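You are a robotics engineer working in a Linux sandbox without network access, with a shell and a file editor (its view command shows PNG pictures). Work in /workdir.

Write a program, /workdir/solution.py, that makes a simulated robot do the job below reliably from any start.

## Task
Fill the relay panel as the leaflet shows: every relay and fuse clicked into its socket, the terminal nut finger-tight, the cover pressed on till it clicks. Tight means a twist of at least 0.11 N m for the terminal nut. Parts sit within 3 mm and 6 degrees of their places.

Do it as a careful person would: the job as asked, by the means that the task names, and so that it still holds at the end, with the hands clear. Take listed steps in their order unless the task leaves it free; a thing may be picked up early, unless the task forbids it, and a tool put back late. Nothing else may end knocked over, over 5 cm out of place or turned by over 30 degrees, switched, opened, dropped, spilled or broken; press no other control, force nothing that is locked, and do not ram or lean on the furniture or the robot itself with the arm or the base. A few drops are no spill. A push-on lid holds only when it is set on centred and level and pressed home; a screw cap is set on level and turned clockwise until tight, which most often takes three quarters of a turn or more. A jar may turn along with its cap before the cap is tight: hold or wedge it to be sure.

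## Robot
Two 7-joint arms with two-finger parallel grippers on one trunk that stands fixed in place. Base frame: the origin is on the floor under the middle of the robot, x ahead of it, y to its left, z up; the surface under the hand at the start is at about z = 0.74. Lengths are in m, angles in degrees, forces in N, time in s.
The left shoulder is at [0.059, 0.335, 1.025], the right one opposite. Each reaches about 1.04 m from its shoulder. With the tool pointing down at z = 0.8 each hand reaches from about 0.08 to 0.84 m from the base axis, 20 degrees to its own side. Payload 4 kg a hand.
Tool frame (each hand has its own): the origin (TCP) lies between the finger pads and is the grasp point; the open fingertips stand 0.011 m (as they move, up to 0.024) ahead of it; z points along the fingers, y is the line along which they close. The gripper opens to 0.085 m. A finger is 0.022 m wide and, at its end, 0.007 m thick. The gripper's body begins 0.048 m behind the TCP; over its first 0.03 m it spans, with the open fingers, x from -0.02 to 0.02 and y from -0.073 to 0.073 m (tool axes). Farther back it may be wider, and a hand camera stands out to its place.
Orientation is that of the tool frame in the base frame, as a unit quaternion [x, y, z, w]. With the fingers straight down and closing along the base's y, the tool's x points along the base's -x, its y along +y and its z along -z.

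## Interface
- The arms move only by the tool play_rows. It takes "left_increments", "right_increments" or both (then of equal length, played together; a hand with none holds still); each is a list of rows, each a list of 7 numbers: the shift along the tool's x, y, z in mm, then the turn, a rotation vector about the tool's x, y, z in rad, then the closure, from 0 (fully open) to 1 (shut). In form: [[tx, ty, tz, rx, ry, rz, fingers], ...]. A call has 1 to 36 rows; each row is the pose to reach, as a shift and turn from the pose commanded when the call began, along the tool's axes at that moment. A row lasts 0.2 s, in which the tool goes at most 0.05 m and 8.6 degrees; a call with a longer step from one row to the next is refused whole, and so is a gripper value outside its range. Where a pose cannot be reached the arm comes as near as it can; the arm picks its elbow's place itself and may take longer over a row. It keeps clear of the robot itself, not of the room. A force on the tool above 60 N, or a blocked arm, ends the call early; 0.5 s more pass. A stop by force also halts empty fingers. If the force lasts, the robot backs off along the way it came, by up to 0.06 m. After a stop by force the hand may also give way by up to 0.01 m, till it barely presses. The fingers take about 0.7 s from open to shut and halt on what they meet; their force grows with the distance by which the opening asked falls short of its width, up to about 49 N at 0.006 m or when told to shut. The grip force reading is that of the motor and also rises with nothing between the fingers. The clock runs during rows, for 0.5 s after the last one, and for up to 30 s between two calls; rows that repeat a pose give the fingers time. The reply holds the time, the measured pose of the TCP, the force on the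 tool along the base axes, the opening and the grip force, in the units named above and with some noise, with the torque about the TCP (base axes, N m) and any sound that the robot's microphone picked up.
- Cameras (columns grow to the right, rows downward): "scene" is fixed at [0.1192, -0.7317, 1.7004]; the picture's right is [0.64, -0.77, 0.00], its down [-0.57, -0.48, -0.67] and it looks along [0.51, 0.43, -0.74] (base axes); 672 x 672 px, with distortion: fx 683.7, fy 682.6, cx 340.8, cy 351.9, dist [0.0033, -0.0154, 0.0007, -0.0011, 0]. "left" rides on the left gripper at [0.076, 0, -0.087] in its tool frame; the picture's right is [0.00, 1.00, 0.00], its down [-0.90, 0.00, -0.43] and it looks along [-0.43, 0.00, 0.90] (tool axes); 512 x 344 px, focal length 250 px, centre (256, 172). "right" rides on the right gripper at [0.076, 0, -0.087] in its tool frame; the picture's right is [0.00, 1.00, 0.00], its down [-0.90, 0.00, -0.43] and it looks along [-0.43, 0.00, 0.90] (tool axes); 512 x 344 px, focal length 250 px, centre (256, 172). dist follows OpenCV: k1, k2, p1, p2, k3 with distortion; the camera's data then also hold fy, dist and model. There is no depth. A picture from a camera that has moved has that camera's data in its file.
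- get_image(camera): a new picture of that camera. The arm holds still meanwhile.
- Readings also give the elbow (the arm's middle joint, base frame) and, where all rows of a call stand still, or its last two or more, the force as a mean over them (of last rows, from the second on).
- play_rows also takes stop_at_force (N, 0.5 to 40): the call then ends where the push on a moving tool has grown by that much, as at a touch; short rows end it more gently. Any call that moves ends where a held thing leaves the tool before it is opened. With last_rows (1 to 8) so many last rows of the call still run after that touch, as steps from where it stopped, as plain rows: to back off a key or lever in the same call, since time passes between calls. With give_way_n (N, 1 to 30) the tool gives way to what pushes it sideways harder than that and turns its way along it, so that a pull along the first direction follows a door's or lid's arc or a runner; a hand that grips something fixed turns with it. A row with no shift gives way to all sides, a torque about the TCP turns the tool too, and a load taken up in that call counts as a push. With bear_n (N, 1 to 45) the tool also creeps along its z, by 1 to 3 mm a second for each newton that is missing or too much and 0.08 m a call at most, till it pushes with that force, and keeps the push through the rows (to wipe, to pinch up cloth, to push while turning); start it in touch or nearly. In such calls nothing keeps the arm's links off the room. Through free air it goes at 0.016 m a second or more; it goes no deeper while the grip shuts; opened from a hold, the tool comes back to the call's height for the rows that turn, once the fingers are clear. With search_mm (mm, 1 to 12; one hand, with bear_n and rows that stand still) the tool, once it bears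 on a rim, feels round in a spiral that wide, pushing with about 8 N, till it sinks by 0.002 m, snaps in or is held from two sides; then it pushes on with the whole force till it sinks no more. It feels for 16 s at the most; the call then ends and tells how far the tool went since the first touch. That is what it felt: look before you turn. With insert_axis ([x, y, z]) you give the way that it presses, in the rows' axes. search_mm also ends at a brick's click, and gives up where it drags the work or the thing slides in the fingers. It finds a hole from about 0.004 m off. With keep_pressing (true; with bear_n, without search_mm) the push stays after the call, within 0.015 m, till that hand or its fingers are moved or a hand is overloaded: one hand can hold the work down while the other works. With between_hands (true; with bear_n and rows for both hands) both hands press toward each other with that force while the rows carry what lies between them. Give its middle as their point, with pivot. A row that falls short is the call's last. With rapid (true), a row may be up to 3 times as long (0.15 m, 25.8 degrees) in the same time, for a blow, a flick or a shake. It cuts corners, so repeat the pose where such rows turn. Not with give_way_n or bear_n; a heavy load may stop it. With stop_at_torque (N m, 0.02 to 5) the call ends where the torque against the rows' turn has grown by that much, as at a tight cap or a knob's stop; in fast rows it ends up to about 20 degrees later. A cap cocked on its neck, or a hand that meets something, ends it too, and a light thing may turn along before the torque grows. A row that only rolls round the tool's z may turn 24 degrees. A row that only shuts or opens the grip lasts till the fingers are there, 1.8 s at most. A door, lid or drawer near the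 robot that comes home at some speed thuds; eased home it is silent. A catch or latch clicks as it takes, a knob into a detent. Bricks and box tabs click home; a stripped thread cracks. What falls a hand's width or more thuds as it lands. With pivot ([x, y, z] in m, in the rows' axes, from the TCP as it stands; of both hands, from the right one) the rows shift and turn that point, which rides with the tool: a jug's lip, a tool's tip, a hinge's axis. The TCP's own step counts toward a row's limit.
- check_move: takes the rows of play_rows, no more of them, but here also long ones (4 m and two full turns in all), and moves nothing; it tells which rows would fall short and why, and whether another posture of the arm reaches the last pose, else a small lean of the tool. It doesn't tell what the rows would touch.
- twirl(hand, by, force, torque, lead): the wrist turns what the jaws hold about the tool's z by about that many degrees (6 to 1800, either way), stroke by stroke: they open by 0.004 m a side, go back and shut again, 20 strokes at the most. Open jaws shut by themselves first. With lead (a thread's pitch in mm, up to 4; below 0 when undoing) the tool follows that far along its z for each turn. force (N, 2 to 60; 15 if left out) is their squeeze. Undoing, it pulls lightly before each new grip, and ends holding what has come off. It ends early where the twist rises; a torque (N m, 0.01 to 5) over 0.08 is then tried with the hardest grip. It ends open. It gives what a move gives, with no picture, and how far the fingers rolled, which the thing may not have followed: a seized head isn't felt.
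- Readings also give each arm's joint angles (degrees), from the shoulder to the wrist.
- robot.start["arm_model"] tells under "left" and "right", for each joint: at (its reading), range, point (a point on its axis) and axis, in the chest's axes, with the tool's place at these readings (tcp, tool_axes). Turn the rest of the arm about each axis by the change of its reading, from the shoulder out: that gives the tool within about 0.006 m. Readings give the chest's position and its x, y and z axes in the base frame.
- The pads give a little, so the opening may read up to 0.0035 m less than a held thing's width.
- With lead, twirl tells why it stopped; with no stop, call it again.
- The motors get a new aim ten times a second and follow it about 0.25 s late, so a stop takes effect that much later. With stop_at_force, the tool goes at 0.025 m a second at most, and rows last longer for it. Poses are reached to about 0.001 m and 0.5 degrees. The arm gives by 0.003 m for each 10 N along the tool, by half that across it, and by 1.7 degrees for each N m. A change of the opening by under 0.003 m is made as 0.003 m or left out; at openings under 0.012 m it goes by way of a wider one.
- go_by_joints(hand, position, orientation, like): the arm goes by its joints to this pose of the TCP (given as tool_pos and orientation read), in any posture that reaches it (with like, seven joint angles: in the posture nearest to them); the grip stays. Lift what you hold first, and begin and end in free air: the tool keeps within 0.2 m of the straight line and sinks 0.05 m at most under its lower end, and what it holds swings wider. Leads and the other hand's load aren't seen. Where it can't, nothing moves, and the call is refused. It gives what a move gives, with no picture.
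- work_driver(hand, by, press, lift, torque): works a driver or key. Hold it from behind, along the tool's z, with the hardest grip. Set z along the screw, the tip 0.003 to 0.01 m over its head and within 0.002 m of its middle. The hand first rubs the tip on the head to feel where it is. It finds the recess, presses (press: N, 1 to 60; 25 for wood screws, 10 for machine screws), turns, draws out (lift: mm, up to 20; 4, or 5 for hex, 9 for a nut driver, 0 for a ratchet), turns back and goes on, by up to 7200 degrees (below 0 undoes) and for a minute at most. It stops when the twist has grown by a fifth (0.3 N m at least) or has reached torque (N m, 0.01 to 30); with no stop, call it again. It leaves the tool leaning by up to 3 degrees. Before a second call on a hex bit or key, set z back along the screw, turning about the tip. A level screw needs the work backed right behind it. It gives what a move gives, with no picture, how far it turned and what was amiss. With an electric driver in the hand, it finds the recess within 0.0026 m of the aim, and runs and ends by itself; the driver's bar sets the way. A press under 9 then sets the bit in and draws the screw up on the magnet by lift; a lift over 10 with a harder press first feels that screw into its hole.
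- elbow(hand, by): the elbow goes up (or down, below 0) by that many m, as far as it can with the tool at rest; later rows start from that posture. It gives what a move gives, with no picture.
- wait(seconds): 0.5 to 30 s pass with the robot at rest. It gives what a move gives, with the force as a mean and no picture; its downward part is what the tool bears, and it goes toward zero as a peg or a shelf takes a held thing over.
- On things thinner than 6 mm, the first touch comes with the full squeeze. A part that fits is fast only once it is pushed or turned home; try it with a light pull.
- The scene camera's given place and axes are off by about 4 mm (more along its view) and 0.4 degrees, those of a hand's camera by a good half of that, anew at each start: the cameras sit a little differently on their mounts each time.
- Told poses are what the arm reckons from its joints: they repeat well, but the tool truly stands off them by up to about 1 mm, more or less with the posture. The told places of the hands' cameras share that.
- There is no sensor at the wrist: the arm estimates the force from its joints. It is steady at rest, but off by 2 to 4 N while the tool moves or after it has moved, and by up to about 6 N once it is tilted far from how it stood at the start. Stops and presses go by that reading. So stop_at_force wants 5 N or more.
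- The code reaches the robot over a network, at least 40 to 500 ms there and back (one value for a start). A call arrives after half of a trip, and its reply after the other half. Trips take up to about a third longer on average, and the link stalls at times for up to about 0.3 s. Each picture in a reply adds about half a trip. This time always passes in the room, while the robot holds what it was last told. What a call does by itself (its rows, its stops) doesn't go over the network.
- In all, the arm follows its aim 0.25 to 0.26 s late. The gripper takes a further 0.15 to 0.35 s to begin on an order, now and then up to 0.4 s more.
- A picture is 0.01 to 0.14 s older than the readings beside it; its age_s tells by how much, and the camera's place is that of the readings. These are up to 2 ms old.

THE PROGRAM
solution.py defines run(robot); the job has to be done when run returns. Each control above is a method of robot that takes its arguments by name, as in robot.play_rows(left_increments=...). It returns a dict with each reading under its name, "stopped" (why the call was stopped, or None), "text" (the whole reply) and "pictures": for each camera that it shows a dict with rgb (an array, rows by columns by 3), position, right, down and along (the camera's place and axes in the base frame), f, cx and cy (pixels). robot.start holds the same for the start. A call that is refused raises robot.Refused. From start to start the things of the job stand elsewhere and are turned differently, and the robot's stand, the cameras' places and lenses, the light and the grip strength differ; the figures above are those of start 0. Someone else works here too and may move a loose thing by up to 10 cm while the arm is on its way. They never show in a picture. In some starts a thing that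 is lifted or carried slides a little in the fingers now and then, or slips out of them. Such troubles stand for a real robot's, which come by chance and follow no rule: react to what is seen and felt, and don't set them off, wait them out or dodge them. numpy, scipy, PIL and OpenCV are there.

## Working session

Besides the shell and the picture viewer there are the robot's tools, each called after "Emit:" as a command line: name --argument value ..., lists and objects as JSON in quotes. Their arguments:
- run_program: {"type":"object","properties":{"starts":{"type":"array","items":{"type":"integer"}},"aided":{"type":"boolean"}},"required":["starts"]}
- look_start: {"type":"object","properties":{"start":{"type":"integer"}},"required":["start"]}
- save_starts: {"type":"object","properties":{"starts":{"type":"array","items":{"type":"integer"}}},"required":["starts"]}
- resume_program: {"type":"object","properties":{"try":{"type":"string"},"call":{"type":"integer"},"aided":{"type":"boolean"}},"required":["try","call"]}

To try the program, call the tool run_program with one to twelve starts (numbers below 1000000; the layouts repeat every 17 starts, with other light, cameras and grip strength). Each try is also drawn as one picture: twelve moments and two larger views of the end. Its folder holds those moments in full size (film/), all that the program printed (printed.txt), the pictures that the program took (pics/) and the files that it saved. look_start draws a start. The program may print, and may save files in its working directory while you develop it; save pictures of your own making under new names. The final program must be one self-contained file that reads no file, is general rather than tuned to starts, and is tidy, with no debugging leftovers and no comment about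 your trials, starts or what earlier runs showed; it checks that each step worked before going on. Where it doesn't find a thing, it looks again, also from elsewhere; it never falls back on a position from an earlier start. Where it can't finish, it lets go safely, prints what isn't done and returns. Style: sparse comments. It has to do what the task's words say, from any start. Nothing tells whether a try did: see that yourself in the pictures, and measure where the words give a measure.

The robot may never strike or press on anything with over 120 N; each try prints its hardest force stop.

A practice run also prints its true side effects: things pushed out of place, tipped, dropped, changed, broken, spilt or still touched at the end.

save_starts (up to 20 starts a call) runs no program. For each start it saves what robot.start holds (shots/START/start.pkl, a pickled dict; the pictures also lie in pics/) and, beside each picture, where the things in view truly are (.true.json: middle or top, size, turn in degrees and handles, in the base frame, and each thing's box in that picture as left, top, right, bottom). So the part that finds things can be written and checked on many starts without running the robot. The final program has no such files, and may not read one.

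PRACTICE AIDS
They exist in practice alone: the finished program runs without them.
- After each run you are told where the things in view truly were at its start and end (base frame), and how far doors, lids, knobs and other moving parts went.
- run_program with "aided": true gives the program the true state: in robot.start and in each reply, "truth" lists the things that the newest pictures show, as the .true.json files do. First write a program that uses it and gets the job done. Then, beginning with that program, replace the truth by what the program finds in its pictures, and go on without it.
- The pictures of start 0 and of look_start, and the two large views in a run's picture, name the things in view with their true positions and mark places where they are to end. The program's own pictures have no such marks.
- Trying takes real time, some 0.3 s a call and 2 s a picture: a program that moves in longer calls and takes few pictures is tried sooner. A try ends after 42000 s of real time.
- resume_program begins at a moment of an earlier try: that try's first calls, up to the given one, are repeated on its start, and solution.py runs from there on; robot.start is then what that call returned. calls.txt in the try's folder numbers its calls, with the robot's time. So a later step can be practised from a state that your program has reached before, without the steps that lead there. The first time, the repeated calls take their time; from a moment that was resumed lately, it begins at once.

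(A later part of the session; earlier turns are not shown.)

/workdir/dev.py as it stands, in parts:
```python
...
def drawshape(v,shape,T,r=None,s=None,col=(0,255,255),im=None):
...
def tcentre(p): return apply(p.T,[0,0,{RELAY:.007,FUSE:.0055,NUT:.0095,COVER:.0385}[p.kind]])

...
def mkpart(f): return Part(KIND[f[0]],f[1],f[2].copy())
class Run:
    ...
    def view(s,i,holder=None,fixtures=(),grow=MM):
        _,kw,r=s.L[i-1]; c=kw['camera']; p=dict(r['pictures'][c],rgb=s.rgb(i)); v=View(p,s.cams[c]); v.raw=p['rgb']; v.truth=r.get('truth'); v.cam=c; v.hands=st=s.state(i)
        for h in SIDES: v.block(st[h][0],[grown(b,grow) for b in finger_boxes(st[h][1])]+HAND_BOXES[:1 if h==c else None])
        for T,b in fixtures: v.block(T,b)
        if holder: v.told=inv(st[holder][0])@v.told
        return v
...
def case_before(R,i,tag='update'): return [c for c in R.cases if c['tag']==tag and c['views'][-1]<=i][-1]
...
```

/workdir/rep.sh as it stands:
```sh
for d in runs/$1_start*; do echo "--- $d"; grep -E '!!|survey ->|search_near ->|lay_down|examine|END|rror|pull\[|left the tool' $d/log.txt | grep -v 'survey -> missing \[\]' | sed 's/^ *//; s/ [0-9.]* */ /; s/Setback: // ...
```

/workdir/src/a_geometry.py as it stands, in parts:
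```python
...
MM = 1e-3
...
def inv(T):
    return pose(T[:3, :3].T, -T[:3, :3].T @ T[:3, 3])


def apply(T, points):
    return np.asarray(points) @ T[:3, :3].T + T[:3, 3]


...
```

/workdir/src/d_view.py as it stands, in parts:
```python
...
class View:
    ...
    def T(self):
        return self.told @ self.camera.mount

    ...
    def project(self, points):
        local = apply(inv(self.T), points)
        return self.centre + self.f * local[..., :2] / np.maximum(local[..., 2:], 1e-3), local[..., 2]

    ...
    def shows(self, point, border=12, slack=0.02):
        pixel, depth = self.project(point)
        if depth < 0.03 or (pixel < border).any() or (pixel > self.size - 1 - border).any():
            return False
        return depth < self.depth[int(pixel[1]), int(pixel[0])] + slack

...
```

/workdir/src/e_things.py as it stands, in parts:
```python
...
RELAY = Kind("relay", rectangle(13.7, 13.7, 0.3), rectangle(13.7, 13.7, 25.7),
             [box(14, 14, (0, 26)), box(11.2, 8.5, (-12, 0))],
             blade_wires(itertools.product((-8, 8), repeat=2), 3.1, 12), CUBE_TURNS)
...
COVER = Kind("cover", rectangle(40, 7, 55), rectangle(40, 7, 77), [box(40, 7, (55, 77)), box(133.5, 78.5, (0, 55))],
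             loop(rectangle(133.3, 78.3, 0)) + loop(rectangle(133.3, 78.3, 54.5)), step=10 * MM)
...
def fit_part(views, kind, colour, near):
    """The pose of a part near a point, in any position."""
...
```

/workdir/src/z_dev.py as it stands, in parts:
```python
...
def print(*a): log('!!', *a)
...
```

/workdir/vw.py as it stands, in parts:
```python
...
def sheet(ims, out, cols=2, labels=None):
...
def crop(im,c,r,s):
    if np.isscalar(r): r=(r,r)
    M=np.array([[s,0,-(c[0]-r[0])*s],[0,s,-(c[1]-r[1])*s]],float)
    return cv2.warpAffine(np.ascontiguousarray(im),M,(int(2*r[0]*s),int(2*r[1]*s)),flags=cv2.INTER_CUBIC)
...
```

```bash
cd /workdir && sed -n '/^ *7[0-9] /,/^ *91 /p' runs/016_start6/log.txt | cut -c1-200 | head -40; cat > t.py <<'E'
from dev import *
R=Run('016_start6')
for i in range(80,93):
    n,kw,r=R.L[i-1]
    if n=='get_image': continue
    rows=kw.get('right_increments')
    print(i,n,{k:v for k,v in kw.items() if 'incr' not in k},rows and (len(rows),np.round(rows[-1],2)))
    print('   ',r['right_tool_pos'],r['right_contact_force'],r['right_gripper_width'],r['right_joint angles'],r['right_elbow'],(r['stopped'] or '')[:90])
print(R.L[87][2]['text'][-600:])
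print([ (t['range']) for t in [R.start['arm_model']['right']]])
E
python t.py; grep -vE 'did not get there|lay_down|arm was blocked' runs/016_start6/log.txt | awk '$1>100' | cut -c1-170 | head -50
```

```text
  70  187.6   measure_load -> grey relay at [ 0.46  -0.004  0.827] q0.35 tilt50 err [ 0.  -1.4 -0.1] t51 in hand [-6.1  0.  26.1] 100.2
  74  195.1   close_on -> 28.2 F[0.8 1.6 5.9]
  78  198.0   measure_load -> grey relay at [ 0.459 -0.004  0.827] q0.27 tilt50 err [-0.5 -1.   0.6] t51 in hand [-0.4  0.  21.1] 0.6
  79  200.5  insert right
  82  210.2    note moved=2.8978 by=0
  82  210.2   line_up -> correction [ 0.1 -0.5 -0. ]
  85  216.6   feel -> short 8.8 [ 0.8 -0.1  8.8]
  86  227.2   wiggle_in -> off [2.5 0.9 1.5] F[-2.6 -0.5  3.1]
  87  231.4   shove -> off [2.3 0.9 1.3] F[-5.2 -1.7  3.8]
  88  233.4     . play_rows stopped in row 3 (right hand): the arm was blocked; the commanded pose is now the measured one
  88  233.4  !! Setback: the grey relay did not click into its socket.
  88  233.4  examine right
  90  236.2     . play_rows stopped in row 2 (right hand): the arm was blocked; the commanded pose is now the measured one
  90  236.2  !! Setback: the right hand did not get there (stopped in row 2 (right hand): the arm was blocked; the commanded pose is now the measured one).
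  90  236.2  examine right
  91  237.9     . play_rows stopped in row 2 (right hand): the arm was blocked; the commanded pose is now the measured one
80 go_by_joints {'hand': 'left', 'position': [0.28996114917437776, 0.47992075450886496, 1.0199775986853465], 'like': [-64.74781229402505, -1.914611573519529, -30.001370480244518, 113.23652403539894, -1.0325465299345233, 68.43564040817861, -0.01446266513421935], 'orientation': [0.9533102900078966, 0.30199253269818443, -3.361667626768978e-05, 5.432783816240077e-06]} None
    [0.4596, -0.0594, 0.8723] [-0.6, 2.1, 3.0] 0.0282 [-15.6, 43.1, -29.1, 114.7, -59.9, 36.0, 47.3] [0.333, -0.4119, 1.3341] 
81 go_by_joints {'hand': 'right', 'position': [0.6651242542852746, -0.00350231881434186, 0.867105156342616], 'like': [21.650215127811528, 66.08005103237676, -29.999855920897247, 32.15229703835059, 27.746579829652426, 85.87105865598761, 52.758416488487164], 'orientation': [0.7075192667675602, 0.706675998577623, -0.0035742566908428413, 0.003569996655658388]} None
    [0.6657, -0.0037, 0.8675] [-0.8, 2.8, 1.8] 0.0282 [22.0, 65.6, -27.5, 32.5, 25.4, 85.2, 53.2] [0.416, -0.1919, 1.201] 
83 play_rows {} (2, array([-0.28,  0.1 , 25.5 , -0.  ,  0.  , -0.  ,  1.  ]))
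    [0.6652, -0.004, 0.8408] [-1.0, 0.8, 3.0] 0.0282 [21.7, 66.8, -27.2, 34.9, 25.6, 82.1, 53.2] [0.421, -0.1932, 1.193] 
84 play_rows {} (2, array([ 0.09,  0.  ,  9.  , -0.  ,  0.  , -0.  ,  1.  ]))
    [0.6655, -0.0038, 0.8329] [0.1, 1.8, 3.5] 0.0282 [21.6, 67.2, -27.1, 35.6, 25.6, 81.0, 53.0] [0.422, -0.1929, 1.191] 
85 play_rows {'stop_at_force': 6} (16, array([ 0.16,  0.  , 15.5 ,  0.  ,  0.  , -0.  ,  1.  ]))
    [0.666, -0.0041, 0.8259] [0.9, 0.7, 3.8] 0.0282 [21.5, 67.3, -26.9, 36.7, 25.7, 79.6, 52.6] [0.422, -0.1941, 1.1899] stopped in row 13 (right hand): the force on the tool changed by as much as was asked; the
86 play_rows {'bear_n': 45, 'search_mm': 4, 'insert_axis': [0.008494327445720129, -0.005645546879845078, 0.9999479857480948]} (5, array([0., 0., 0., 0., 0., 0., 1.]))
    [0.6677, -0.0031, 0.8186] [-2.6, -0.5, 3.1] 0.0282 [23.4, 71.6, -25.6, 27.4, 24.6, 86.5, 54.8] [0.4281, -0.1771, 1.1599] stopped in row 5 (right hand): it sank and bears again, or is held from two sides; the com
87 play_rows {'stop_at_force': 40} (28, array([ 1.7 ,  1.98, 49.93,  0.  ,  0.  ,  0.  ,  1.  ]))
    [0.6675, -0.0031, 0.8184] [-5.2, -1.7, 3.8] 0.0282 [23.5, 71.6, -25.3, 27.3, 24.3, 86.5, 54.9] [0.4281, -0.1771, 1.1599] stopped in row 17 (right hand): the force on the tool changed by as much as was asked; the
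88 play_rows {} (3, array([ -2.06,  -4.44, -48.52,  -0.04,   0.02,  -0.  ,   1.  ]))
    [0.6659, -0.0039, 0.8192] [1.3, 1.8, 1.4] 0.0282 [22.4, 68.8, -25.0, 33.8, 23.8, 81.6, 53.6] [0.4238, -0.187, 1.1798] stopped in row 3 (right hand): the arm was blocked; the commanded pose is now the measured
89 play_rows {} (1, array([ -0.4 ,  -6.11, -20.7 ,   0.  ,   0.  ,   0.  ,   1.  ]))
    [0.6653, -0.0041, 0.8196] [20.1, 9.6, -17.9] 0.0282 [22.0, 67.5, -25.0, 36.7, 24.0, 79.3, 52.7] [0.4221, -0.19, 1.188] 
90 play_rows {} (2, array([ -0.79, -14.09, -50.35,   0.  ,   0.  ,   0.  ,   1.  ]))
    [0.6647, -0.004, 0.8206] [3.5, 0.6, -1.9] 0.0285 [22.1, 67.4, -24.3, 36.6, 23.2, 79.3, 52.9] [0.421, -0.1901, 1.189] stopped in row 2 (right hand): the arm was blocked; the commanded pose is now the measured
91 play_rows {} (2, array([ -0.59, -13.81, -49.34,   0.  ,   0.  ,   0.  ,   1.  ]))
    [0.6641, -0.004, 0.821] [4.5, 2.0, -2.2] 0.0285 [21.8, 66.2, -23.9, 39.3, 23.0, 77.0, 52.5] [0.4191, -0.1931, 1.197] stopped in row 2 (right hand): the arm was blocked; the commanded pose is now the measured
92 play_rows {} (3, array([ -0.57, -20.74, -79.24,   0.  ,   0.  ,   0.  ,   1.  ]))
    [0.6636, -0.0043, 0.8213] [3.6, 1.6, -1.8] 0.0285 [21.6, 65.2, -23.3, 41.5, 22.5, 75.0, 52.3] [0.4159, -0.1949, 1.2041] stopped in row 3 (right hand): the arm was blocked; the commanded pose is now the measured
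pos: [0.6659, -0.0039, 0.8192]
right_orientation: [0.708, 0.706, -0.012, 0.001]
right_contact_force: [1.3, 1.8, 1.4]
right_wrist_torque: [-0.09, -0.21, 0.17]
right_gripper_width: 0.0282
right_grasp_force: 41.1
right_joint angles: [22.4, 68.8, -25.0, 33.8, 23.8, 81.6, 53.6]
right_elbow: [0.4238, -0.187, 1.1798]
right joints allow a turn about the tool's z of: [240.0, -130.0]
chest position: [0.0001, -0.0001, 1.0248]
chest axes: [[1.0, 0.0, -0.0001], [0.0, 1.0, 0.0], [0.0001, 0.0, 1.0]]
stops so far: 1
stopped in row 3 (right hand): the arm was blocked; the commanded pose is now the measured one
[[[-175.0, 175.0], [-126.0, 126.0], [-175.0, 175.0], [2.0, 145.0], [-175.0, 175.0], [-117.0, 117.0], [-175.0, 175.0]]]
 101  258.1   note height=0.9
 102  260.0 fit ==== black relay
 102  260.0   note height=0.9
 103  261.9   note height=0.9
 104  263.7   note height=0.9
 105  265.5   note height=0.9
 106  267.3   note height=0.9
 107  269.1   note height=0.9
 108  270.9   note height=0.9
 109  272.8   note height=0.9
 110  274.6   note height=0.9
 111  276.4   note height=0.9
 112  278.3   note height=0.9
 113  280.2   note height=0.9
 114  282.0   note height=0.9
 115  283.8   note height=0.9
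 116  285.6   note height=0.9
 117  287.4   note height=0.9
 118  289.3 fit ==== purple relay
 118  289.3   note height=0.9
 119  291.0   note height=0.9
 120  292.9   note height=0.9
 121  294.6   note height=0.9
 128  309.6  plan -> purple relay at [0.472 0.013 0.753] q0.54 tilt88 err [-1.2 -0.1 -0.5] t90 left pass c0.8 w28 o44 lean3
 128  309.6  pick purple relay
 136  326.7   plan -> purple relay at [0.473 0.013 0.754] q0.66 tilt91 err [-0.5  0.3 -0.1] t90 left pass c0.7 w28 o44 lean1
 140  335.1   close_on -> 28.2 F[0.8 0.2 1.2]
 142  338.1  hand_over left
 149  351.1   measure_load -> purple relay at [0.46  0.002 0.831] q0.52 tilt44 err [-0.2 -0.9 -0.1] t45 in hand [-5.1  0.  18. ] 88.9
 153  359.1   close_on -> 28.2 F[0.5 1.  3.4]
 157  362.3   measure_load -> purple relay at [0.46  0.002 0.831] q0.41 tilt44 err [-0.4  0.1  0. ] t45 in hand [ 0.2  0.  20.1] 0.2
 158  364.7  insert right
 161  373.7    note moved=2.9273 by=0
 161  373.7   line_up -> correction [-0.3 -0.9 -0. ]
 164  380.4   feel -> short 10.6 [ 0.8 -0.  10.6]
 165  384.9      . play_rows  heard: snap
 165  384.9   wiggle_in -> off [1.  0.9 0.4] F[-2.2 -0.7  4. ]
 168  389.9 fit ==== black relay
 168  389.9  plan -> black relay at [0.627 0.342 0.754] q0.43 tilt90 err [-0.2 -0.1  0. ] t90 left pass c0.9 w28 o44 lean2
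 168  389.9  plan -> black relay at [0.396 0.167 0.753] q0.35 tilt87 err [-0.2  0.2 -0.8] t90 left pass c0.7 w28 o44 lean3
 168  389.9  pick black relay
 176  408.8   plan -> black relay at [0.396 0.167 0.753] q0.58 tilt89 err [ 0.2  0.4 -0.9] t90 left pass c0.6 w28 o44 lean2
 180  417.3   close_on -> 28.2 F[ 1.  -1.6  2.3]
 182  420.3  hand_over left
 189  434.8   measure_load -> black relay at [0.46  0.001 0.831] q0.37 tilt45 err [ 0.2 -0.9 -0.8] t46 in hand [-5.6  0.  18.3] 89.7
 193  442.8   close_on -> 28.5 F[-0.4  2.9  4.8]
 197  445.9   measure_load -> black relay at [0.46  0.001 0.831] q0.29 tilt45 err [-0.1 -0.3  0.2] t46 in hand [-0.3  0.  20.8] 0.2
 198  448.5  insert right
 199  452.2    note height=0.9
 201  457.5      . go_by_joints stopped (right hand): the held thing left the tool; the commanded pose is now the measured one
```

View /workdir/runs/016_start6/film.png

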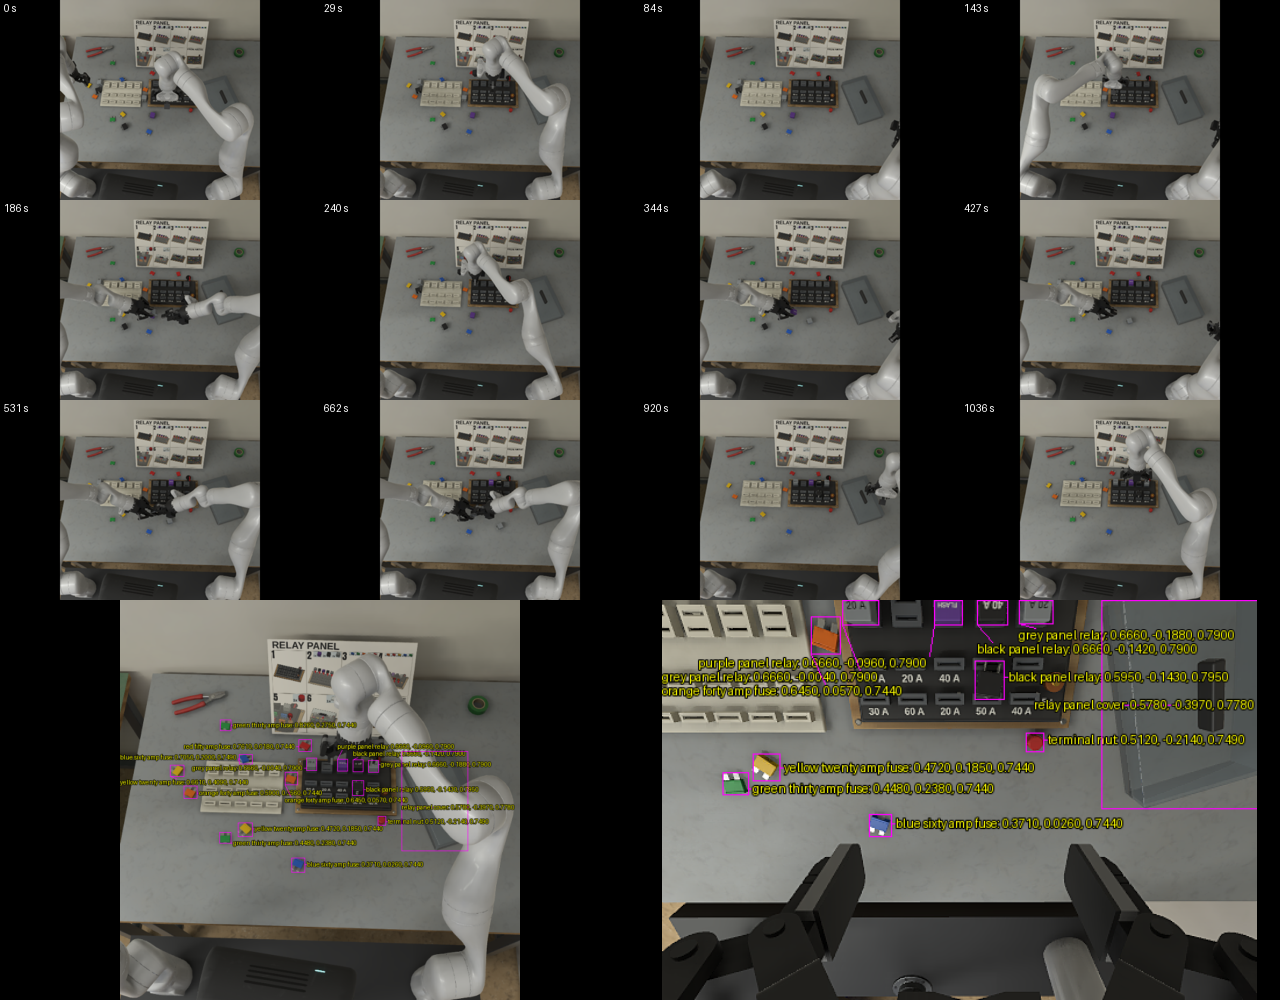

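```bash
cd /workdir && awk '$1>=118 && $1<=128' runs/016_start6/log.txt | cut -c1-170; echo ...;  awk '$1>=200' runs/016_start6/log.txt | grep -vE 'plan ->|close_on|measure_load|note|line_up|feel' | cut -c1-150 | head -60; cat > t.py <<'E'
from dev import *
R=Run('016_start6')
for i in list(range(84,92))+list(range(116,126)):
    n,kw,r=R.L[i-1]
    if n=='get_image': continue
    print(i,r['right_tool_pos'],r['right_contact_force'],r['right_gripper_width'],[l for l in r['text'].splitlines() if 'heard' in l or 'sank' in l or 'first touch' in l])
E
python t.py
```

```text
 118  289.3     . play_rows stopped in row 2 (right hand): the arm was blocked; the commanded pose is now the measured one
 118  289.3  !! Setback: the right hand did not get there (stopped in row 2 (right hand): the arm was blocked; the commanded pose is now the measured one).
 118  289.3 fit ==== purple relay
 118  289.3  lay_down right
 118  289.3   note height=0.9
 119  291.0     . play_rows stopped in row 2 (right hand): the arm was blocked; the commanded pose is now the measured one
 119  291.0  !! Setback: the right hand did not get there (stopped in row 2 (right hand): the arm was blocked; the commanded pose is now the measured one).
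 119  291.0  lay_down right
 119  291.0   note height=0.9
 120  292.9     . play_rows stopped in row 2 (right hand): the arm was blocked; the commanded pose is now the measured one
 120  292.9  !! Setback: the right hand did not get there (stopped in row 2 (right hand): the arm was blocked; the commanded pose is now the measured one).
 120  292.9  lay_down right
 120  292.9   note height=0.9
 121  294.6     . play_rows stopped in row 2 (right hand): the arm was blocked; the commanded pose is now the measured one
 121  294.6  !! Setback: the right hand did not get there (stopped in row 2 (right hand): the arm was blocked; the commanded pose is now the measured one).
 121  294.6  lay_down right
 121  294.6   note height=0.9
 128  309.6  plan -> purple relay at [0.472 0.013 0.753] q0.54 tilt88 err [-1.2 -0.1 -0.5] t90 left pass c0.8 w28 o44 lean3
 128  309.6  pick purple relay
...
 201  457.5      . go_by_joints stopped (right hand): the held thing left the tool; the commanded pose is now the measured one
 201  457.5  !! Setback: the black relay slipped out of the right hand.
 201  457.5  search_near [ 0.619 -0.113  0.871]
 218  483.3  search_near -> missing [('relay', 'black')]
 218  483.3  pick black relay
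 232  510.0  hand_over left
 248  538.2  insert right
 257  559.4      . play_rows  heard: snap
 257  559.4   wiggle_in -> off [0.6 0.8 0. ] F[-4.  -1.2  5.5]
 260  564.3 fit ==== grey relay
 260  564.3  pick grey relay
 269  581.8  !! Setback: the grey relay is not where it was seen.
 269  581.8  search_near [ 0.435 -0.089  0.758]
 278  604.2  search_near -> missing [('relay', 'black')]
 278  604.2  pick grey relay
 292  638.4  hand_over left
 308  666.3  insert right
 317  693.2      . play_rows  heard: snap
 317  693.2   wiggle_in -> off [0.4 1.1 3.3] F[-5.3 -0.6  3.9]
 320  697.7 fit ==== grey relay
 320  697.7  pick grey relay
 333  723.3  hand_over right
 349  752.5  insert left
 356  774.7      . play_rows  heard: snap
 356  774.7   wiggle_in -> off [-0.4 -0.3  0. ] F[-1.4  1.5  3.5]
 359  778.9 fit ==== black relay
 359  778.9  survey 
 407  891.7  survey -> missing [('relay', 'black')]
 407  891.7  !! Setback: no black relay is to be seen.
 407  891.7 fit ==== black relay
 407  891.7  survey 
 453 1017.4  survey -> missing [('relay', 'black')]
 453 1017.4  !! Setback: no black relay is to be seen.
 454 1031.8 !! Not done: black relay, red fuse, yellow fuse, orange fuse, green fuse, blue fuse, green fuse, blue fuse, yellow fuse, red fuse, orange 
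 456 1035.6 END [ 0.619  -0.1101] [([0.512, -0.214, 0.749], 33.0, 0), ([0.578, -0.397, 0.778], 20.0, 0)]
84 [0.6655, -0.0038, 0.8329] [0.1, 1.8, 3.5] 0.0282 []
85 [0.666, -0.0041, 0.8259] [0.9, 0.7, 3.8] 0.0282 []
86 [0.6677, -0.0031, 0.8186] [-2.6, -0.5, 3.1] 0.0282 ['the right tool went since the first touch: [0.0016, 0.0011, -0.0073]', 'stopped in row 5 (right hand): it sank and bears again, or is held from two sides; the commanded pose is now the measured one']
87 [0.6675, -0.0031, 0.8184] [-5.2, -1.7, 3.8] 0.0282 []
88 [0.6659, -0.0039, 0.8192] [1.3, 1.8, 1.4] 0.0282 []
89 [0.6653, -0.0041, 0.8196] [20.1, 9.6, -17.9] 0.0282 []
90 [0.6647, -0.004, 0.8206] [3.5, 0.6, -1.9] 0.0285 []
91 [0.6641, -0.004, 0.821] [4.5, 2.0, -2.2] 0.0285 []
116 [0.6592, -0.0089, 0.8261] [5.2, 2.1, -1.0] 0.0285 []
117 [0.6591, -0.0095, 0.8266] [4.5, 3.0, -1.0] 0.0285 []
118 [0.6589, -0.0099, 0.8271] [4.0, 2.5, -0.6] 0.0285 []
119 [0.6583, -0.0104, 0.8276] [5.2, 2.5, -1.4] 0.0285 []
120 [0.6583, -0.011, 0.8283] [3.5, 2.3, -1.4] 0.0285 []
121 [0.6577, -0.012, 0.8294] [4.4, 1.8, -1.8] 0.0288 []
122 [0.6381, -0.0111, 0.9015] [-0.4, 2.2, 2.1] 0.0288 []
123 [0.4417, -0.0997, 0.9001] [0.2, 1.6, 2.3] 0.0288 []
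124 [0.4417, -0.0987, 0.8192] [-0.3, 0.4, 4.2] 0.0285 []
125 [0.4423, -0.0997, 0.7995] [0.5, 1.8, 2.7] 0.0285 []
```

```bash
cd /workdir && cat > t.py <<'E'
from dev import *
R=Run('016_start6')
at=np.array([0.595,-0.143,0.795])
ims=[]
for i,e in enumerate(R.L,1):
    if e[0]=='get_image' and 201<i<408:
        v=R.view(i)
        if v.shows(at) and np.linalg.norm(v.eye-at)<.36 and (i<219 or i>359):
            c,d=v.project(at); r=.07*v.f/d
            ims.append((crop(v.raw,c,r,320/(2*r)*1.0001),f'{i} {d:.2f}'))
print(len(ims))
sheet([a for a,_ in ims[:12]],'o.png',4,[b for _,b in ims[:12]])
E
python t.py
```

```text
12
```

View /workdir/o.png

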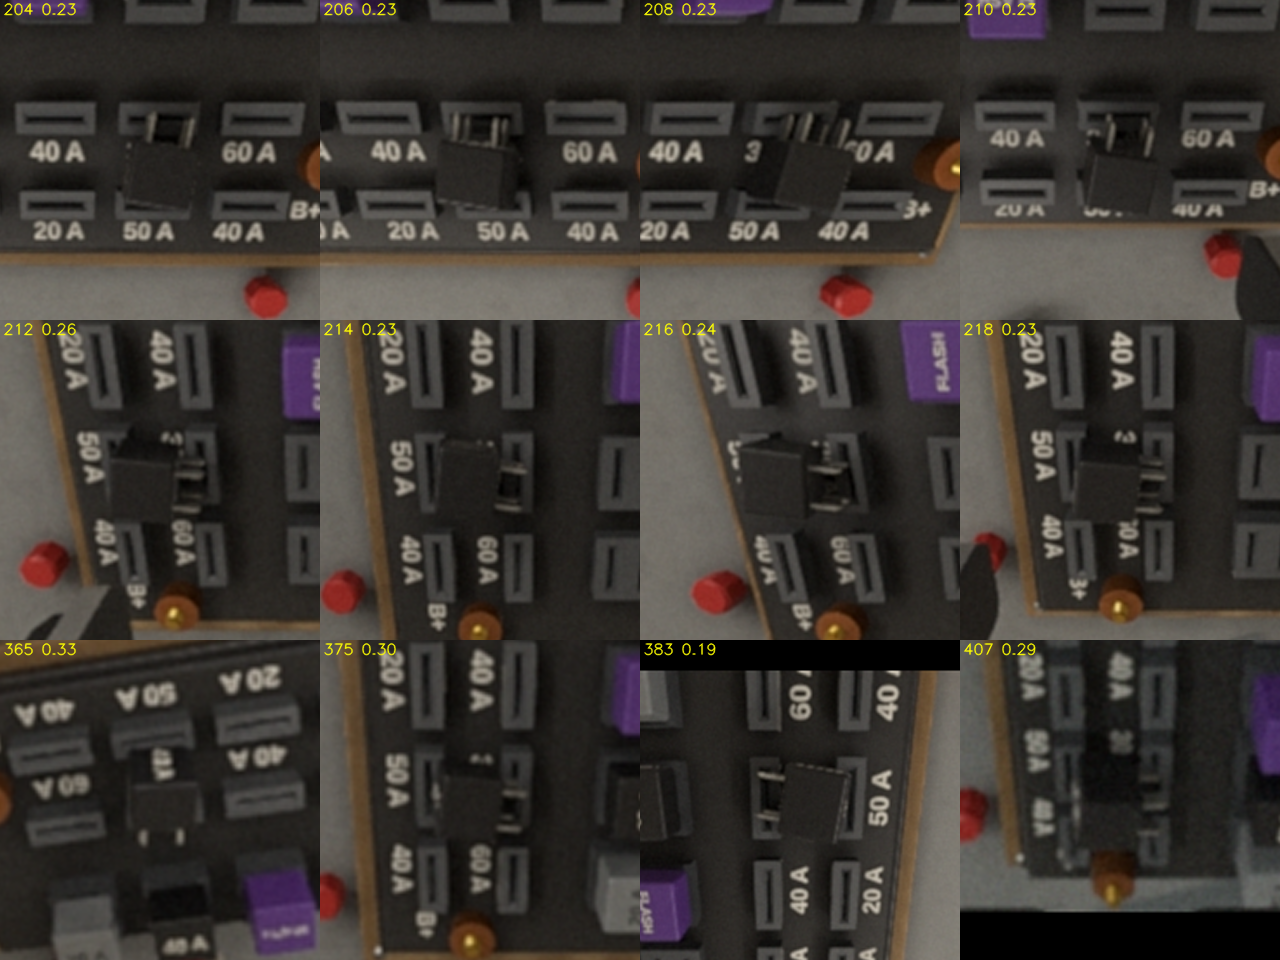

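```bash
cd /workdir && cat > t.py <<'E'
from dev import *
R=Run('016_start6')
at=np.array([0.595,-0.143,0.795])
c=[c for c in R.cases if c['tag']=='update' and c['views'][0]>218][0]
V=[R.view(i,fixtures=c['fixtures']) for i in range(204,219,2)]
ims=[]
for name,vs in (('a',V[:4]),('b',V[4:]),('all',V)):
    for d in ((0,0,0),(.008,.005,-.005),(-.01,-.008,0)):
        t=time.time(); p=fit_part(vs,RELAY,'black',at+d)
        print(name,d,tcentre(p)-at,round(p.quality,2),p.T[:3,2],round(time.time()-t,2))
    ims+=[drawshape(v,RELAY.whole,p.T,.04,300) for v in (V[0],V[2],V[5],V[7])]
sheet(ims,'o.png',4)
for x in range(-60,61,30):
    print([round(fit_part(V[::2],RELAY,'black',apply(R.panel,[x*MM,y*MM,.052])).quality,2) for y in range(-120,121,30)])
E
OMP_NUM_THREADS=1 python t.py
```

```text
a (0, 0, 0) [-0.002 -0.     0.001] 0.17 [-0.951  0.109  0.288] 0.11
a (0.008, 0.005, -0.005) [-0.002 -0.    -0.001] 0.16 [-0.946  0.147  0.289] 0.1
a (-0.01, -0.008, 0) [-0.002 -0.001 -0.001] 0.17 [-0.948  0.127  0.293] 0.1
b (0, 0, 0) [-0.002  0.001  0.002] 0.17 [-0.94   0.139  0.31 ] 0.1
b (0.008, 0.005, -0.005) [-0.005 -0.003 -0.012] 0.14 [-0.172  0.04   0.984] 0.1
b (-0.01, -0.008, 0) [-0.002 -0.003  0.001] 0.12 [-0.934  0.171  0.312] 0.1
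all (0, 0, 0) [-0.002 -0.    -0.001] 0.18 [-0.933  0.132  0.336] 0.2
all (0.008, 0.005, -0.005) [ 0.    -0.002 -0.004] 0.13 [-0.987 -0.047 -0.154] 0.2
all (-0.01, -0.008, 0) [-0.002 -0.    -0.001] 0.18 [-0.934  0.135  0.329] 0.19
[0.22, 0.15, 0.06, 0.12, 0.05, 0.06, -0.04, -0.05, -0.03]
[0.08, 0.19, 0.08, 0.18, 0.09, 0.12, 0.05, 0.13, 0.18]
[0.16, 0.18, 0.19, 0.09, 0.18, 0.15, 0.19, 0.26, 0.35]
[0.14, 0.18, 0.11, 0.18, 0.15, 0.22, 0.16, 0.26, 0.27]
[0.25, 0.22, 0.13, 0.1, 0.15, 0.16, 0.14, 0.1, 0.21]
```

View /workdir/o.png

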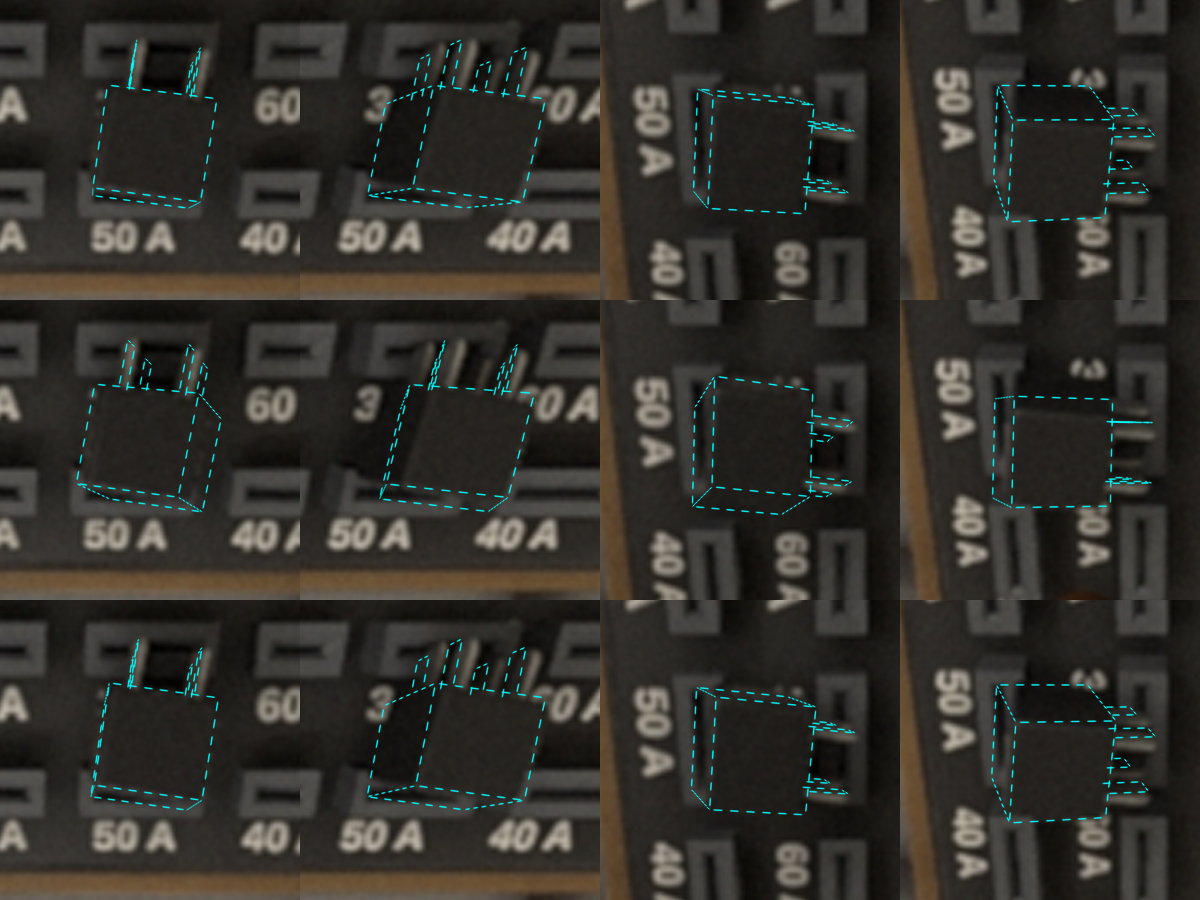

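```bash
cd /workdir && grep -E 'yellow fuse' runs/013_start12/log.txt | cut -c1-150 | head -12; echo; awk '$1>=322 && $1<=345' runs/016_start12/log.txt | cut -c1-160;  awk '$1>=651 && $1<=1000' runs/016_start12/log.txt | grep -E 'feel|!!' | cut -c1-160; cat > t.py <<'E'
from dev import *
R=Run('016_start12')
ims=[]
for i in (660,721,963,1183,1260):
    c=case_before(R,i); p=[mkpart(f) for f in c['after'] if f[1]=='yellow' and f[2][0,3]>.6][0]
    L=inv(c['fixtures'][1][0])@p.T; print(i,apply(L,p.kind.middle)*1e3,L[:3,0],L[:3,2],c['fixtures'][1][0][:2,3])
    if i in (660,963,1260): ims+=[drawshape(R.view(j),p.kind.whole,p.T,.05,330) for j in c['views']]
sheet(ims,'o.png',3)
E
python t.py
```

```text
 344  759.1 fit ==== yellow fuse
 344  759.1  plan -> yellow fuse at [0.453 0.016 0.744] q0.64 tilt84 err [-0.3  0.6  0.1] t87 left pass c1.7 w29 o45 lean6
 344  759.1  plan -> yellow fuse at [0.604 0.008 0.757] q0.64 tilt70 err [-2.7  0.3  0.1] t70 left pass c2.6 w29 o45 lean20
 344  759.1  pick yellow fuse
 351  768.7   plan -> yellow fuse at [0.452 0.015 0.745] q0.69 tilt85 err [-0.7  0.1  1.1] t87 left pass c1.3 w29 o45 lean6
 360  788.4  !! Setback: the yellow fuse slipped out of the left hand.
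 360  788.4  plan -> yellow fuse at [0.604 0.008 0.757] q0.64 tilt70 err [-2.7  0.3  0.1] t70 left pass c2.5 w29 o45 lean20
 360  788.4  pick yellow fuse
 367  797.1   plan -> yellow fuse at [0.607 0.009 0.757] q0.64 tilt72 err [-0.1  0.9  0.4] t70 left pass c2.4 w29 o45 lean19
 380  824.1   measure_load -> yellow fuse at [ 0.42  -0.001  0.871] q0.64 tilt37 err [-0.9 -0.4 -0.7] t38 in hand [-0.8  0.  26.5] 76.3
 388  835.6   measure_load -> yellow fuse at [ 0.42  -0.002  0.871] q0.53 tilt37 err [-0.6 -0.6 -0.5] t38 in hand [ 0.1  0.  18.1] 0.8
 758 1600.4 fit ==== yellow fuse

 322  712.4 fit ==== yellow fuse
 322  712.4  plan -> yellow fuse at [0.453 0.016 0.744] q0.64 tilt85 err [-0.3  0.7  0.2] t87 left pass c2.0 w29 o45 lean5
 322  712.4  plan -> yellow fuse at [0.623 0.022 0.761] q0.59 tilt93 err [-0.6  1.1  0.8] t90 left high c9.5 w0 o0 lean0 pull[ -1. -35.   0.]
 322  712.4  pick yellow fuse
 330  739.4   plan -> yellow fuse at [0.452 0.016 0.745] q0.72 tilt88 err [-0.6  0.5  0.9] t87 left pass c1.7 w29 o45 lean4
 342  759.0  !! Setback: the fingers did not get the yellow fuse (opening 0 mm).
 342  759.0  plan -> yellow fuse at [0.461 0.005 0.745] q0.76 tilt83 err [-0.3  0.4  0.6] t87 left pass c3.0 w29 o45 lean27
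 342  759.0  plan -> yellow fuse at [0.623 0.022 0.761] q0.59 tilt93 err [-0.6  1.1  0.8] t90 left high c9.5 w0 o0 lean0 pull[ -1. -35.   0.]
 342  759.0  pick yellow fuse
 663 1508.3   feel -> short 3.0 [0.2 2.9 0.4]
 904 2230.0   feel -> short 2.2 [ 0.2 -0.2  2.2]
 906 2232.8   feel -> short 21.2 [-10.2 -18.5   0.2]
 966 2408.7   feel -> short 1.8 [-0.1  1.1  1.4]
660 [ 23.107 -52.715  20.126] [0.825 0.08  0.559] [-0.088  0.996 -0.013] [0.601 0.08 ]
721 [ 20.505 -55.599  19.125] [-0.853 -0.044 -0.52 ] [-0.033  0.999 -0.031] [0.602 0.075]
963 [ 18.977 -55.573  18.641] [-0.875 -0.02  -0.484] [-0.033  0.999  0.018] [0.602 0.075]
1183 [ 25.932 -64.439  20.882] [0.756 0.258 0.602] [-0.364  0.929  0.059] [0.603 0.074]
1260 [ 16.11  -66.184  12.148] [-0.982 -0.172 -0.084] [-0.17   0.985 -0.033] [0.603 0.074]
```

View /workdir/o.png

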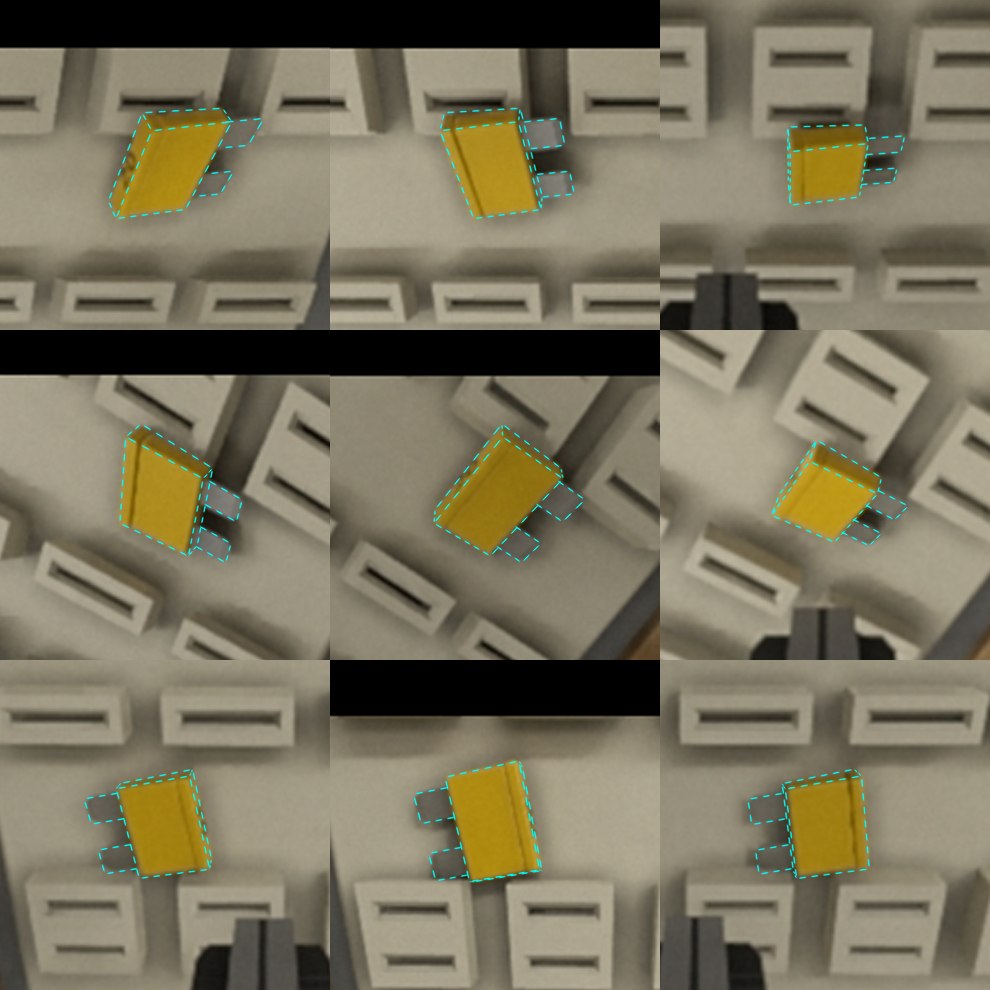

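```bash
cd /workdir && for s in 0 1 2 3 5 9 15 16 13 4; do echo "--- $s"; grep -E '!!|survey ->|lay_down|examine|rror|TEST|cover=' runs/016_start$s/log.txt | grep -v 'survey -> missing \[\]' | sed 's/^ *//; s/ [0-9.]* */ /; s/Setback: //' | cut -c1-110 | uniq -f1 -c | sed 's/^ *1 //; s/^ *//' | head -24; done
```

```text
--- 0
294 557.5  !! the red fuse has slid in the fingers.
294 557.5  examine right
329 626.3  !! the fingers did not get the yellow fuse (opening 0 mm).
446 835.8  !! the green fuse has slid in the fingers.
446 835.8  examine right
500 937.8  !! the blue fuse has slid in the fingers.
500 937.8  examine right
553 !! the green fuse has slid in the fingers.
553 examine right
641 lay_down right
903 TEST DROP at 0.3
906 !! the cover slipped out of the right hand.
916 note cover=[ 0.6337 -0.5117  0.8051] quality=0.6522 tilt=0.0289
939 !! All parts are in, the nut is tight and the cover is on.
--- 1
819 TEST DROP at 0.42
823 !! the cover slipped out of the right hand.
833 note cover=[ 0.661  -0.168   0.8367] quality=0.6435 tilt=14.4349
856 !! All parts are in, the nut is tight and the cover is on.
--- 2
46 92.4 survey -> missing [('relay', 'grey')]
270 602.7  !! the grey relay is not where it was seen.
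867 TEST DROP at 0.8
872 !! the cover slipped out of the right hand.
882 note cover=[ 0.6438 -0.201   0.8391] quality=0.454 tilt=14.7635
10 962 !! the fingers met something on their way to the cover.
1487 !! Not done: cover.
--- 3
46 96.3 survey -> missing [('relay', 'grey')]
171 375.0  !! the purple relay does not stand right on its place.
171 375.0  examine left
242 537.3  !! the grey relay is not where it was seen.
394 900.1  !! the fingers did not get the yellow fuse (opening 0 mm).
407 931.6  !! the yellow fuse slipped out of the left hand.
491 !! the orange fuse has slid in the fingers.
491 examine right
690 lay_down left
729 !! the yellow fuse slipped out of the right hand.
991 TEST DROP at 0.74
996 !! the cover slipped out of the right hand.
1006 note cover=[ 0.6326 -0.283   0.8414] quality=0.5393 tilt=18.2451
1040 !! the cover is not where it was seen.
1049 note cover=[ 0.6574 -0.1566  0.8435] quality=-0.1322 tilt=13.4868
1096 !! the cover is out of sight or out of reach.
32 1100 !! a pose is out of the left arm's reach.
1151 !! Not done: cover.
--- 5
112 266.1  !! the black relay cannot be handed over as it is held.
2 115 272.2  !! the black relay cannot be handed over as it is held.
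116 272.2  lay_down left
180 424.9  !! the fingers did not get the purple relay (opening 0 mm).
852 TEST DROP at 0.53
857 !! the cover slipped out of the right hand.
867 note cover=[ 0.6559 -0.2352  0.8182] quality=0.6309 tilt=10.3923
890 !! All parts are in, the nut is tight and the cover is on.
--- 9
478 lay_down left
545 !! the fingers did not get the blue fuse (opening 0 mm).
563 !! the fingertips did not meet the blue fuse.
1169 TEST DROP at 0.93
1174 !! the cover slipped out of the right hand.
1184 note cover=[ 0.6091 -0.1244  0.8394] quality=0.4528 tilt=13.7678
1829 !! Not done: cover.
--- 15
46 91.5 survey -> missing [('fuse', 'green')]
64 162.1  !! the grey relay cannot be handed over as it is held.
2 67 169.7  !! the grey relay cannot be handed over as it is held.
68 169.7  lay_down left
218 458.4  !! the fingers did not get the black relay (opening 30 mm).
232 480.1   lay_down left
261 541.2  !! the black relay cannot be handed over as it is held.
2 264 546.2  !! the black relay cannot be handed over as it is held.
265 546.2  lay_down left
289 584.8  !! the black relay cannot be handed over as it is held.
2 292 589.7  !! the black relay cannot be handed over as it is held.
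293 589.7  lay_down left
317 628.5  !! the black relay cannot be handed over as it is held.
2 320 633.5  !! the black relay cannot be handed over as it is held.
321 633.5  lay_down left
385 746.2  !! the black relay cannot be handed over as it is held.
2 388 751.1  !! the black relay cannot be handed over as it is held.
389 751.1  lay_down left
413 789.4  !! the black relay cannot be handed over as it is held.
2 416 794.3  !! the black relay cannot be handed over as it is held.
417 794.3  lay_down left
418 799.1  !! the black relay slipped out of the left hand.
3 622 !! the fingers did not get the green fuse (opening 0 mm).
771 !! the left hand did not get there (out of reach).
--- 16
239 483.8  !! the grey relay slipped out of the right hand.
350 701.9  !! the red fuse slipped out of the left hand.
402 799.9  !! the red fuse cannot be handed over as it is held.
2 404 804.7  !! the red fuse cannot be handed over as it is held.
405 804.7  lay_down right
2 777 !! the green fuse slipped out of the right hand.
911 !! the fingertips did not meet the yellow fuse.
1101 !! the red fuse slipped out of the left hand.
1343 TEST DROP at 0.62
1348 !! the cover slipped out of the right hand.
1358 note cover=[ 0.6686 -0.2606  0.8237] quality=0.5405 tilt=8.1672
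1381 !! All parts are in, the nut is tight and the cover is on.
--- 13
206 490.6  !! the black relay slipped out of the right hand.
415 973.2  !! the orange fuse slipped out of the right hand.
473 !! the green fuse is not where it was seen.
3 615 !! the blue fuse cannot be handed over as it is held.
618 lay_down left
921 TEST DROP at 0.55
924 !! the cover slipped out of the right hand.
934 note cover=[ 0.6869 -0.3321  0.8189] quality=0.6433 tilt=11.1103
957 !! All parts are in, the nut is tight and the cover is on.
--- 4
223 540.6   lay_down right
500 lay_down left
568 !! a pose is out of the left arm's reach.
628 lay_down left
783 !! the fingers did not get the red fuse (opening 0 mm).
845 lay_down right
1070 TEST DROP at 0.49
1074 !! the cover slipped out of the right hand.
1084 note cover=[ 0.5775 -0.3977  0.8368] quality=0.5673 tilt=16.4006
1107 !! All parts are in, the nut is tight and the cover is on.
```

```bash
cd /workdir && awk '$1>=872 && $1<=1000' runs/016_start2/log.txt | cut -c1-150 | head -24; echo; awk '$1>=996 && $1<=1102' runs/016_start3/log.txt | cut -c1-150 | head -20; echo; awk '$1>=1174 && $1<=1260' runs/016_start9/log.txt | cut -c1-150 | head -12; cat > t.py <<'E'
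from dev import *
ims=[]
for n in (2,3,9):
    R=Run(f'016_start{n}')
    c=[c for c in R.cases if c['tag']=='cover'][0]
    ims+=[drawshape(R.view(j),COVER.whole,c['after'][2]) for j in c['views'][1::2]]
sheet(ims,'o.png',2)
E
python t.py
```

```text
 872 2015.8  !! Setback: the cover slipped out of the right hand.
 872 2015.8  fetch_cover None
 882 2030.4   note cover=[ 0.6438 -0.201   0.8391] quality=0.454 tilt=14.7635
 893 2048.2   feel -> short 36.5 [35.7 -7.7  1.2]
 896 2052.5  fetch_cover -> cover at [ 0.6   -0.185  0.814] q0.45 tilt14
 896 2052.5  fetch_cover cover at [ 0.6   -0.185  0.814] q0.45 tilt14
 905 2063.2   feel -> short 1.3 [ 0.1  0.  -1.3]
 907 2066.2   feel -> short 73.7 [ 71.  -19.7  -0.7]
 910 2070.1  fetch_cover -> cover at [ 0.599 -0.189  0.811] q0.45 tilt15
 910 2070.1  fetch_cover cover at [ 0.599 -0.189  0.811] q0.45 tilt15
 919 2082.1   feel -> short 1.6 [-0.9  1.1 -0.7]
 921 2085.1   feel -> short 76.2 [ 73.6 -19.6   0.1]
 924 2089.7  fetch_cover -> cover at [ 0.599 -0.188  0.812] q0.45 tilt15
 924 2089.7  fetch_cover cover at [ 0.599 -0.188  0.812] q0.45 tilt15
 933 2100.8   feel -> short 1.9 [-0.9 -0.3 -1.6]
 935 2103.8   feel -> short 76.2 [ 73.5 -20.   -0.1]
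 938 2108.0  fetch_cover -> cover at [ 0.599 -0.187  0.812] q0.45 tilt14
 938 2108.0  fetch_cover cover at [ 0.599 -0.187  0.812] q0.45 tilt14
 947 2119.4   feel -> short 1.3 [-0.3 -0.9 -0.9]
 949 2122.1   feel -> short 75.1 [ 72.4 -19.9   1.1]
 952 2126.6  fetch_cover -> cover at [ 0.598 -0.186  0.814] q0.45 tilt14
 952 2126.6  fetch_cover cover at [ 0.598 -0.186  0.814] q0.45 tilt14
 961 2138.7   feel -> short 2.6 [-0.4 -0.3 -2.5]
 962 2140.2  !! Setback: the fingers met something on their way to the cover.

 996 2409.8  !! Setback: the cover slipped out of the right hand.
 996 2409.8  fetch_cover None
1006 2427.8   note cover=[ 0.6326 -0.283   0.8414] quality=0.5393 tilt=18.2451
1017 2451.3   feel -> short 4.2 [ 3.2 -1.4  2.4]
1020 2456.9  fetch_cover -> cover at [ 0.556 -0.252  0.815] q0.54 tilt18
1020 2456.9  fetch_cover cover at [ 0.556 -0.252  0.815] q0.54 tilt18
1031 2473.6   feel -> short 25.8 [ 19.6 -16.8   1.3]
1034 2479.2  fetch_cover -> cover at [ 0.512 -0.231  0.815] q0.54 tilt16
1034 2479.2  fetch_cover cover at [ 0.512 -0.231  0.815] q0.54 tilt16
1040 2484.9  !! Setback: the cover is not where it was seen.
1040 2484.9  fetch_cover None
1049 2503.4   note cover=[ 0.6574 -0.1566  0.8435] quality=-0.1322 tilt=13.4868
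1049 2503.4   survey 
1096 2604.2   survey -> missing []
1096 2604.2  !! Setback: the cover is out of sight or out of reach.
1096 2604.2 fit ==== black cover
1096 2604.2  fetch_cover None
1100 2623.8  !! Setback: a pose is out of the left arm's reach.
1100 2623.8  fetch_cover None

1174 2775.6  !! Setback: the cover slipped out of the right hand.
1174 2775.6  fetch_cover None
1184 2791.6   note cover=[ 0.6091 -0.1244  0.8394] quality=0.4528 tilt=13.7678
1195 2811.3   feel -> short 69.0 [ 67.9 -12.4   1.1]
1198 2815.2  fetch_cover -> cover at [ 0.602 -0.118  0.814] q0.45 tilt14
1198 2815.2  fetch_cover cover at [ 0.602 -0.118  0.814] q0.45 tilt14
1207 2826.8   feel -> short 1.8 [-1.   0.9 -1.3]
1209 2830.0   feel -> short 75.7 [ 74.6 -12.9  -1. ]
1212 2834.3  fetch_cover -> cover at [ 0.601 -0.118  0.813] q0.45 tilt14
1212 2834.3  fetch_cover cover at [ 0.601 -0.118  0.813] q0.45 tilt14
1223 2851.1   feel -> short 75.3 [ 74.3 -12.4   0.2]
1226 2855.2  fetch_cover -> cover at [ 0.601 -0.117  0.814] q0.45 tilt14
```

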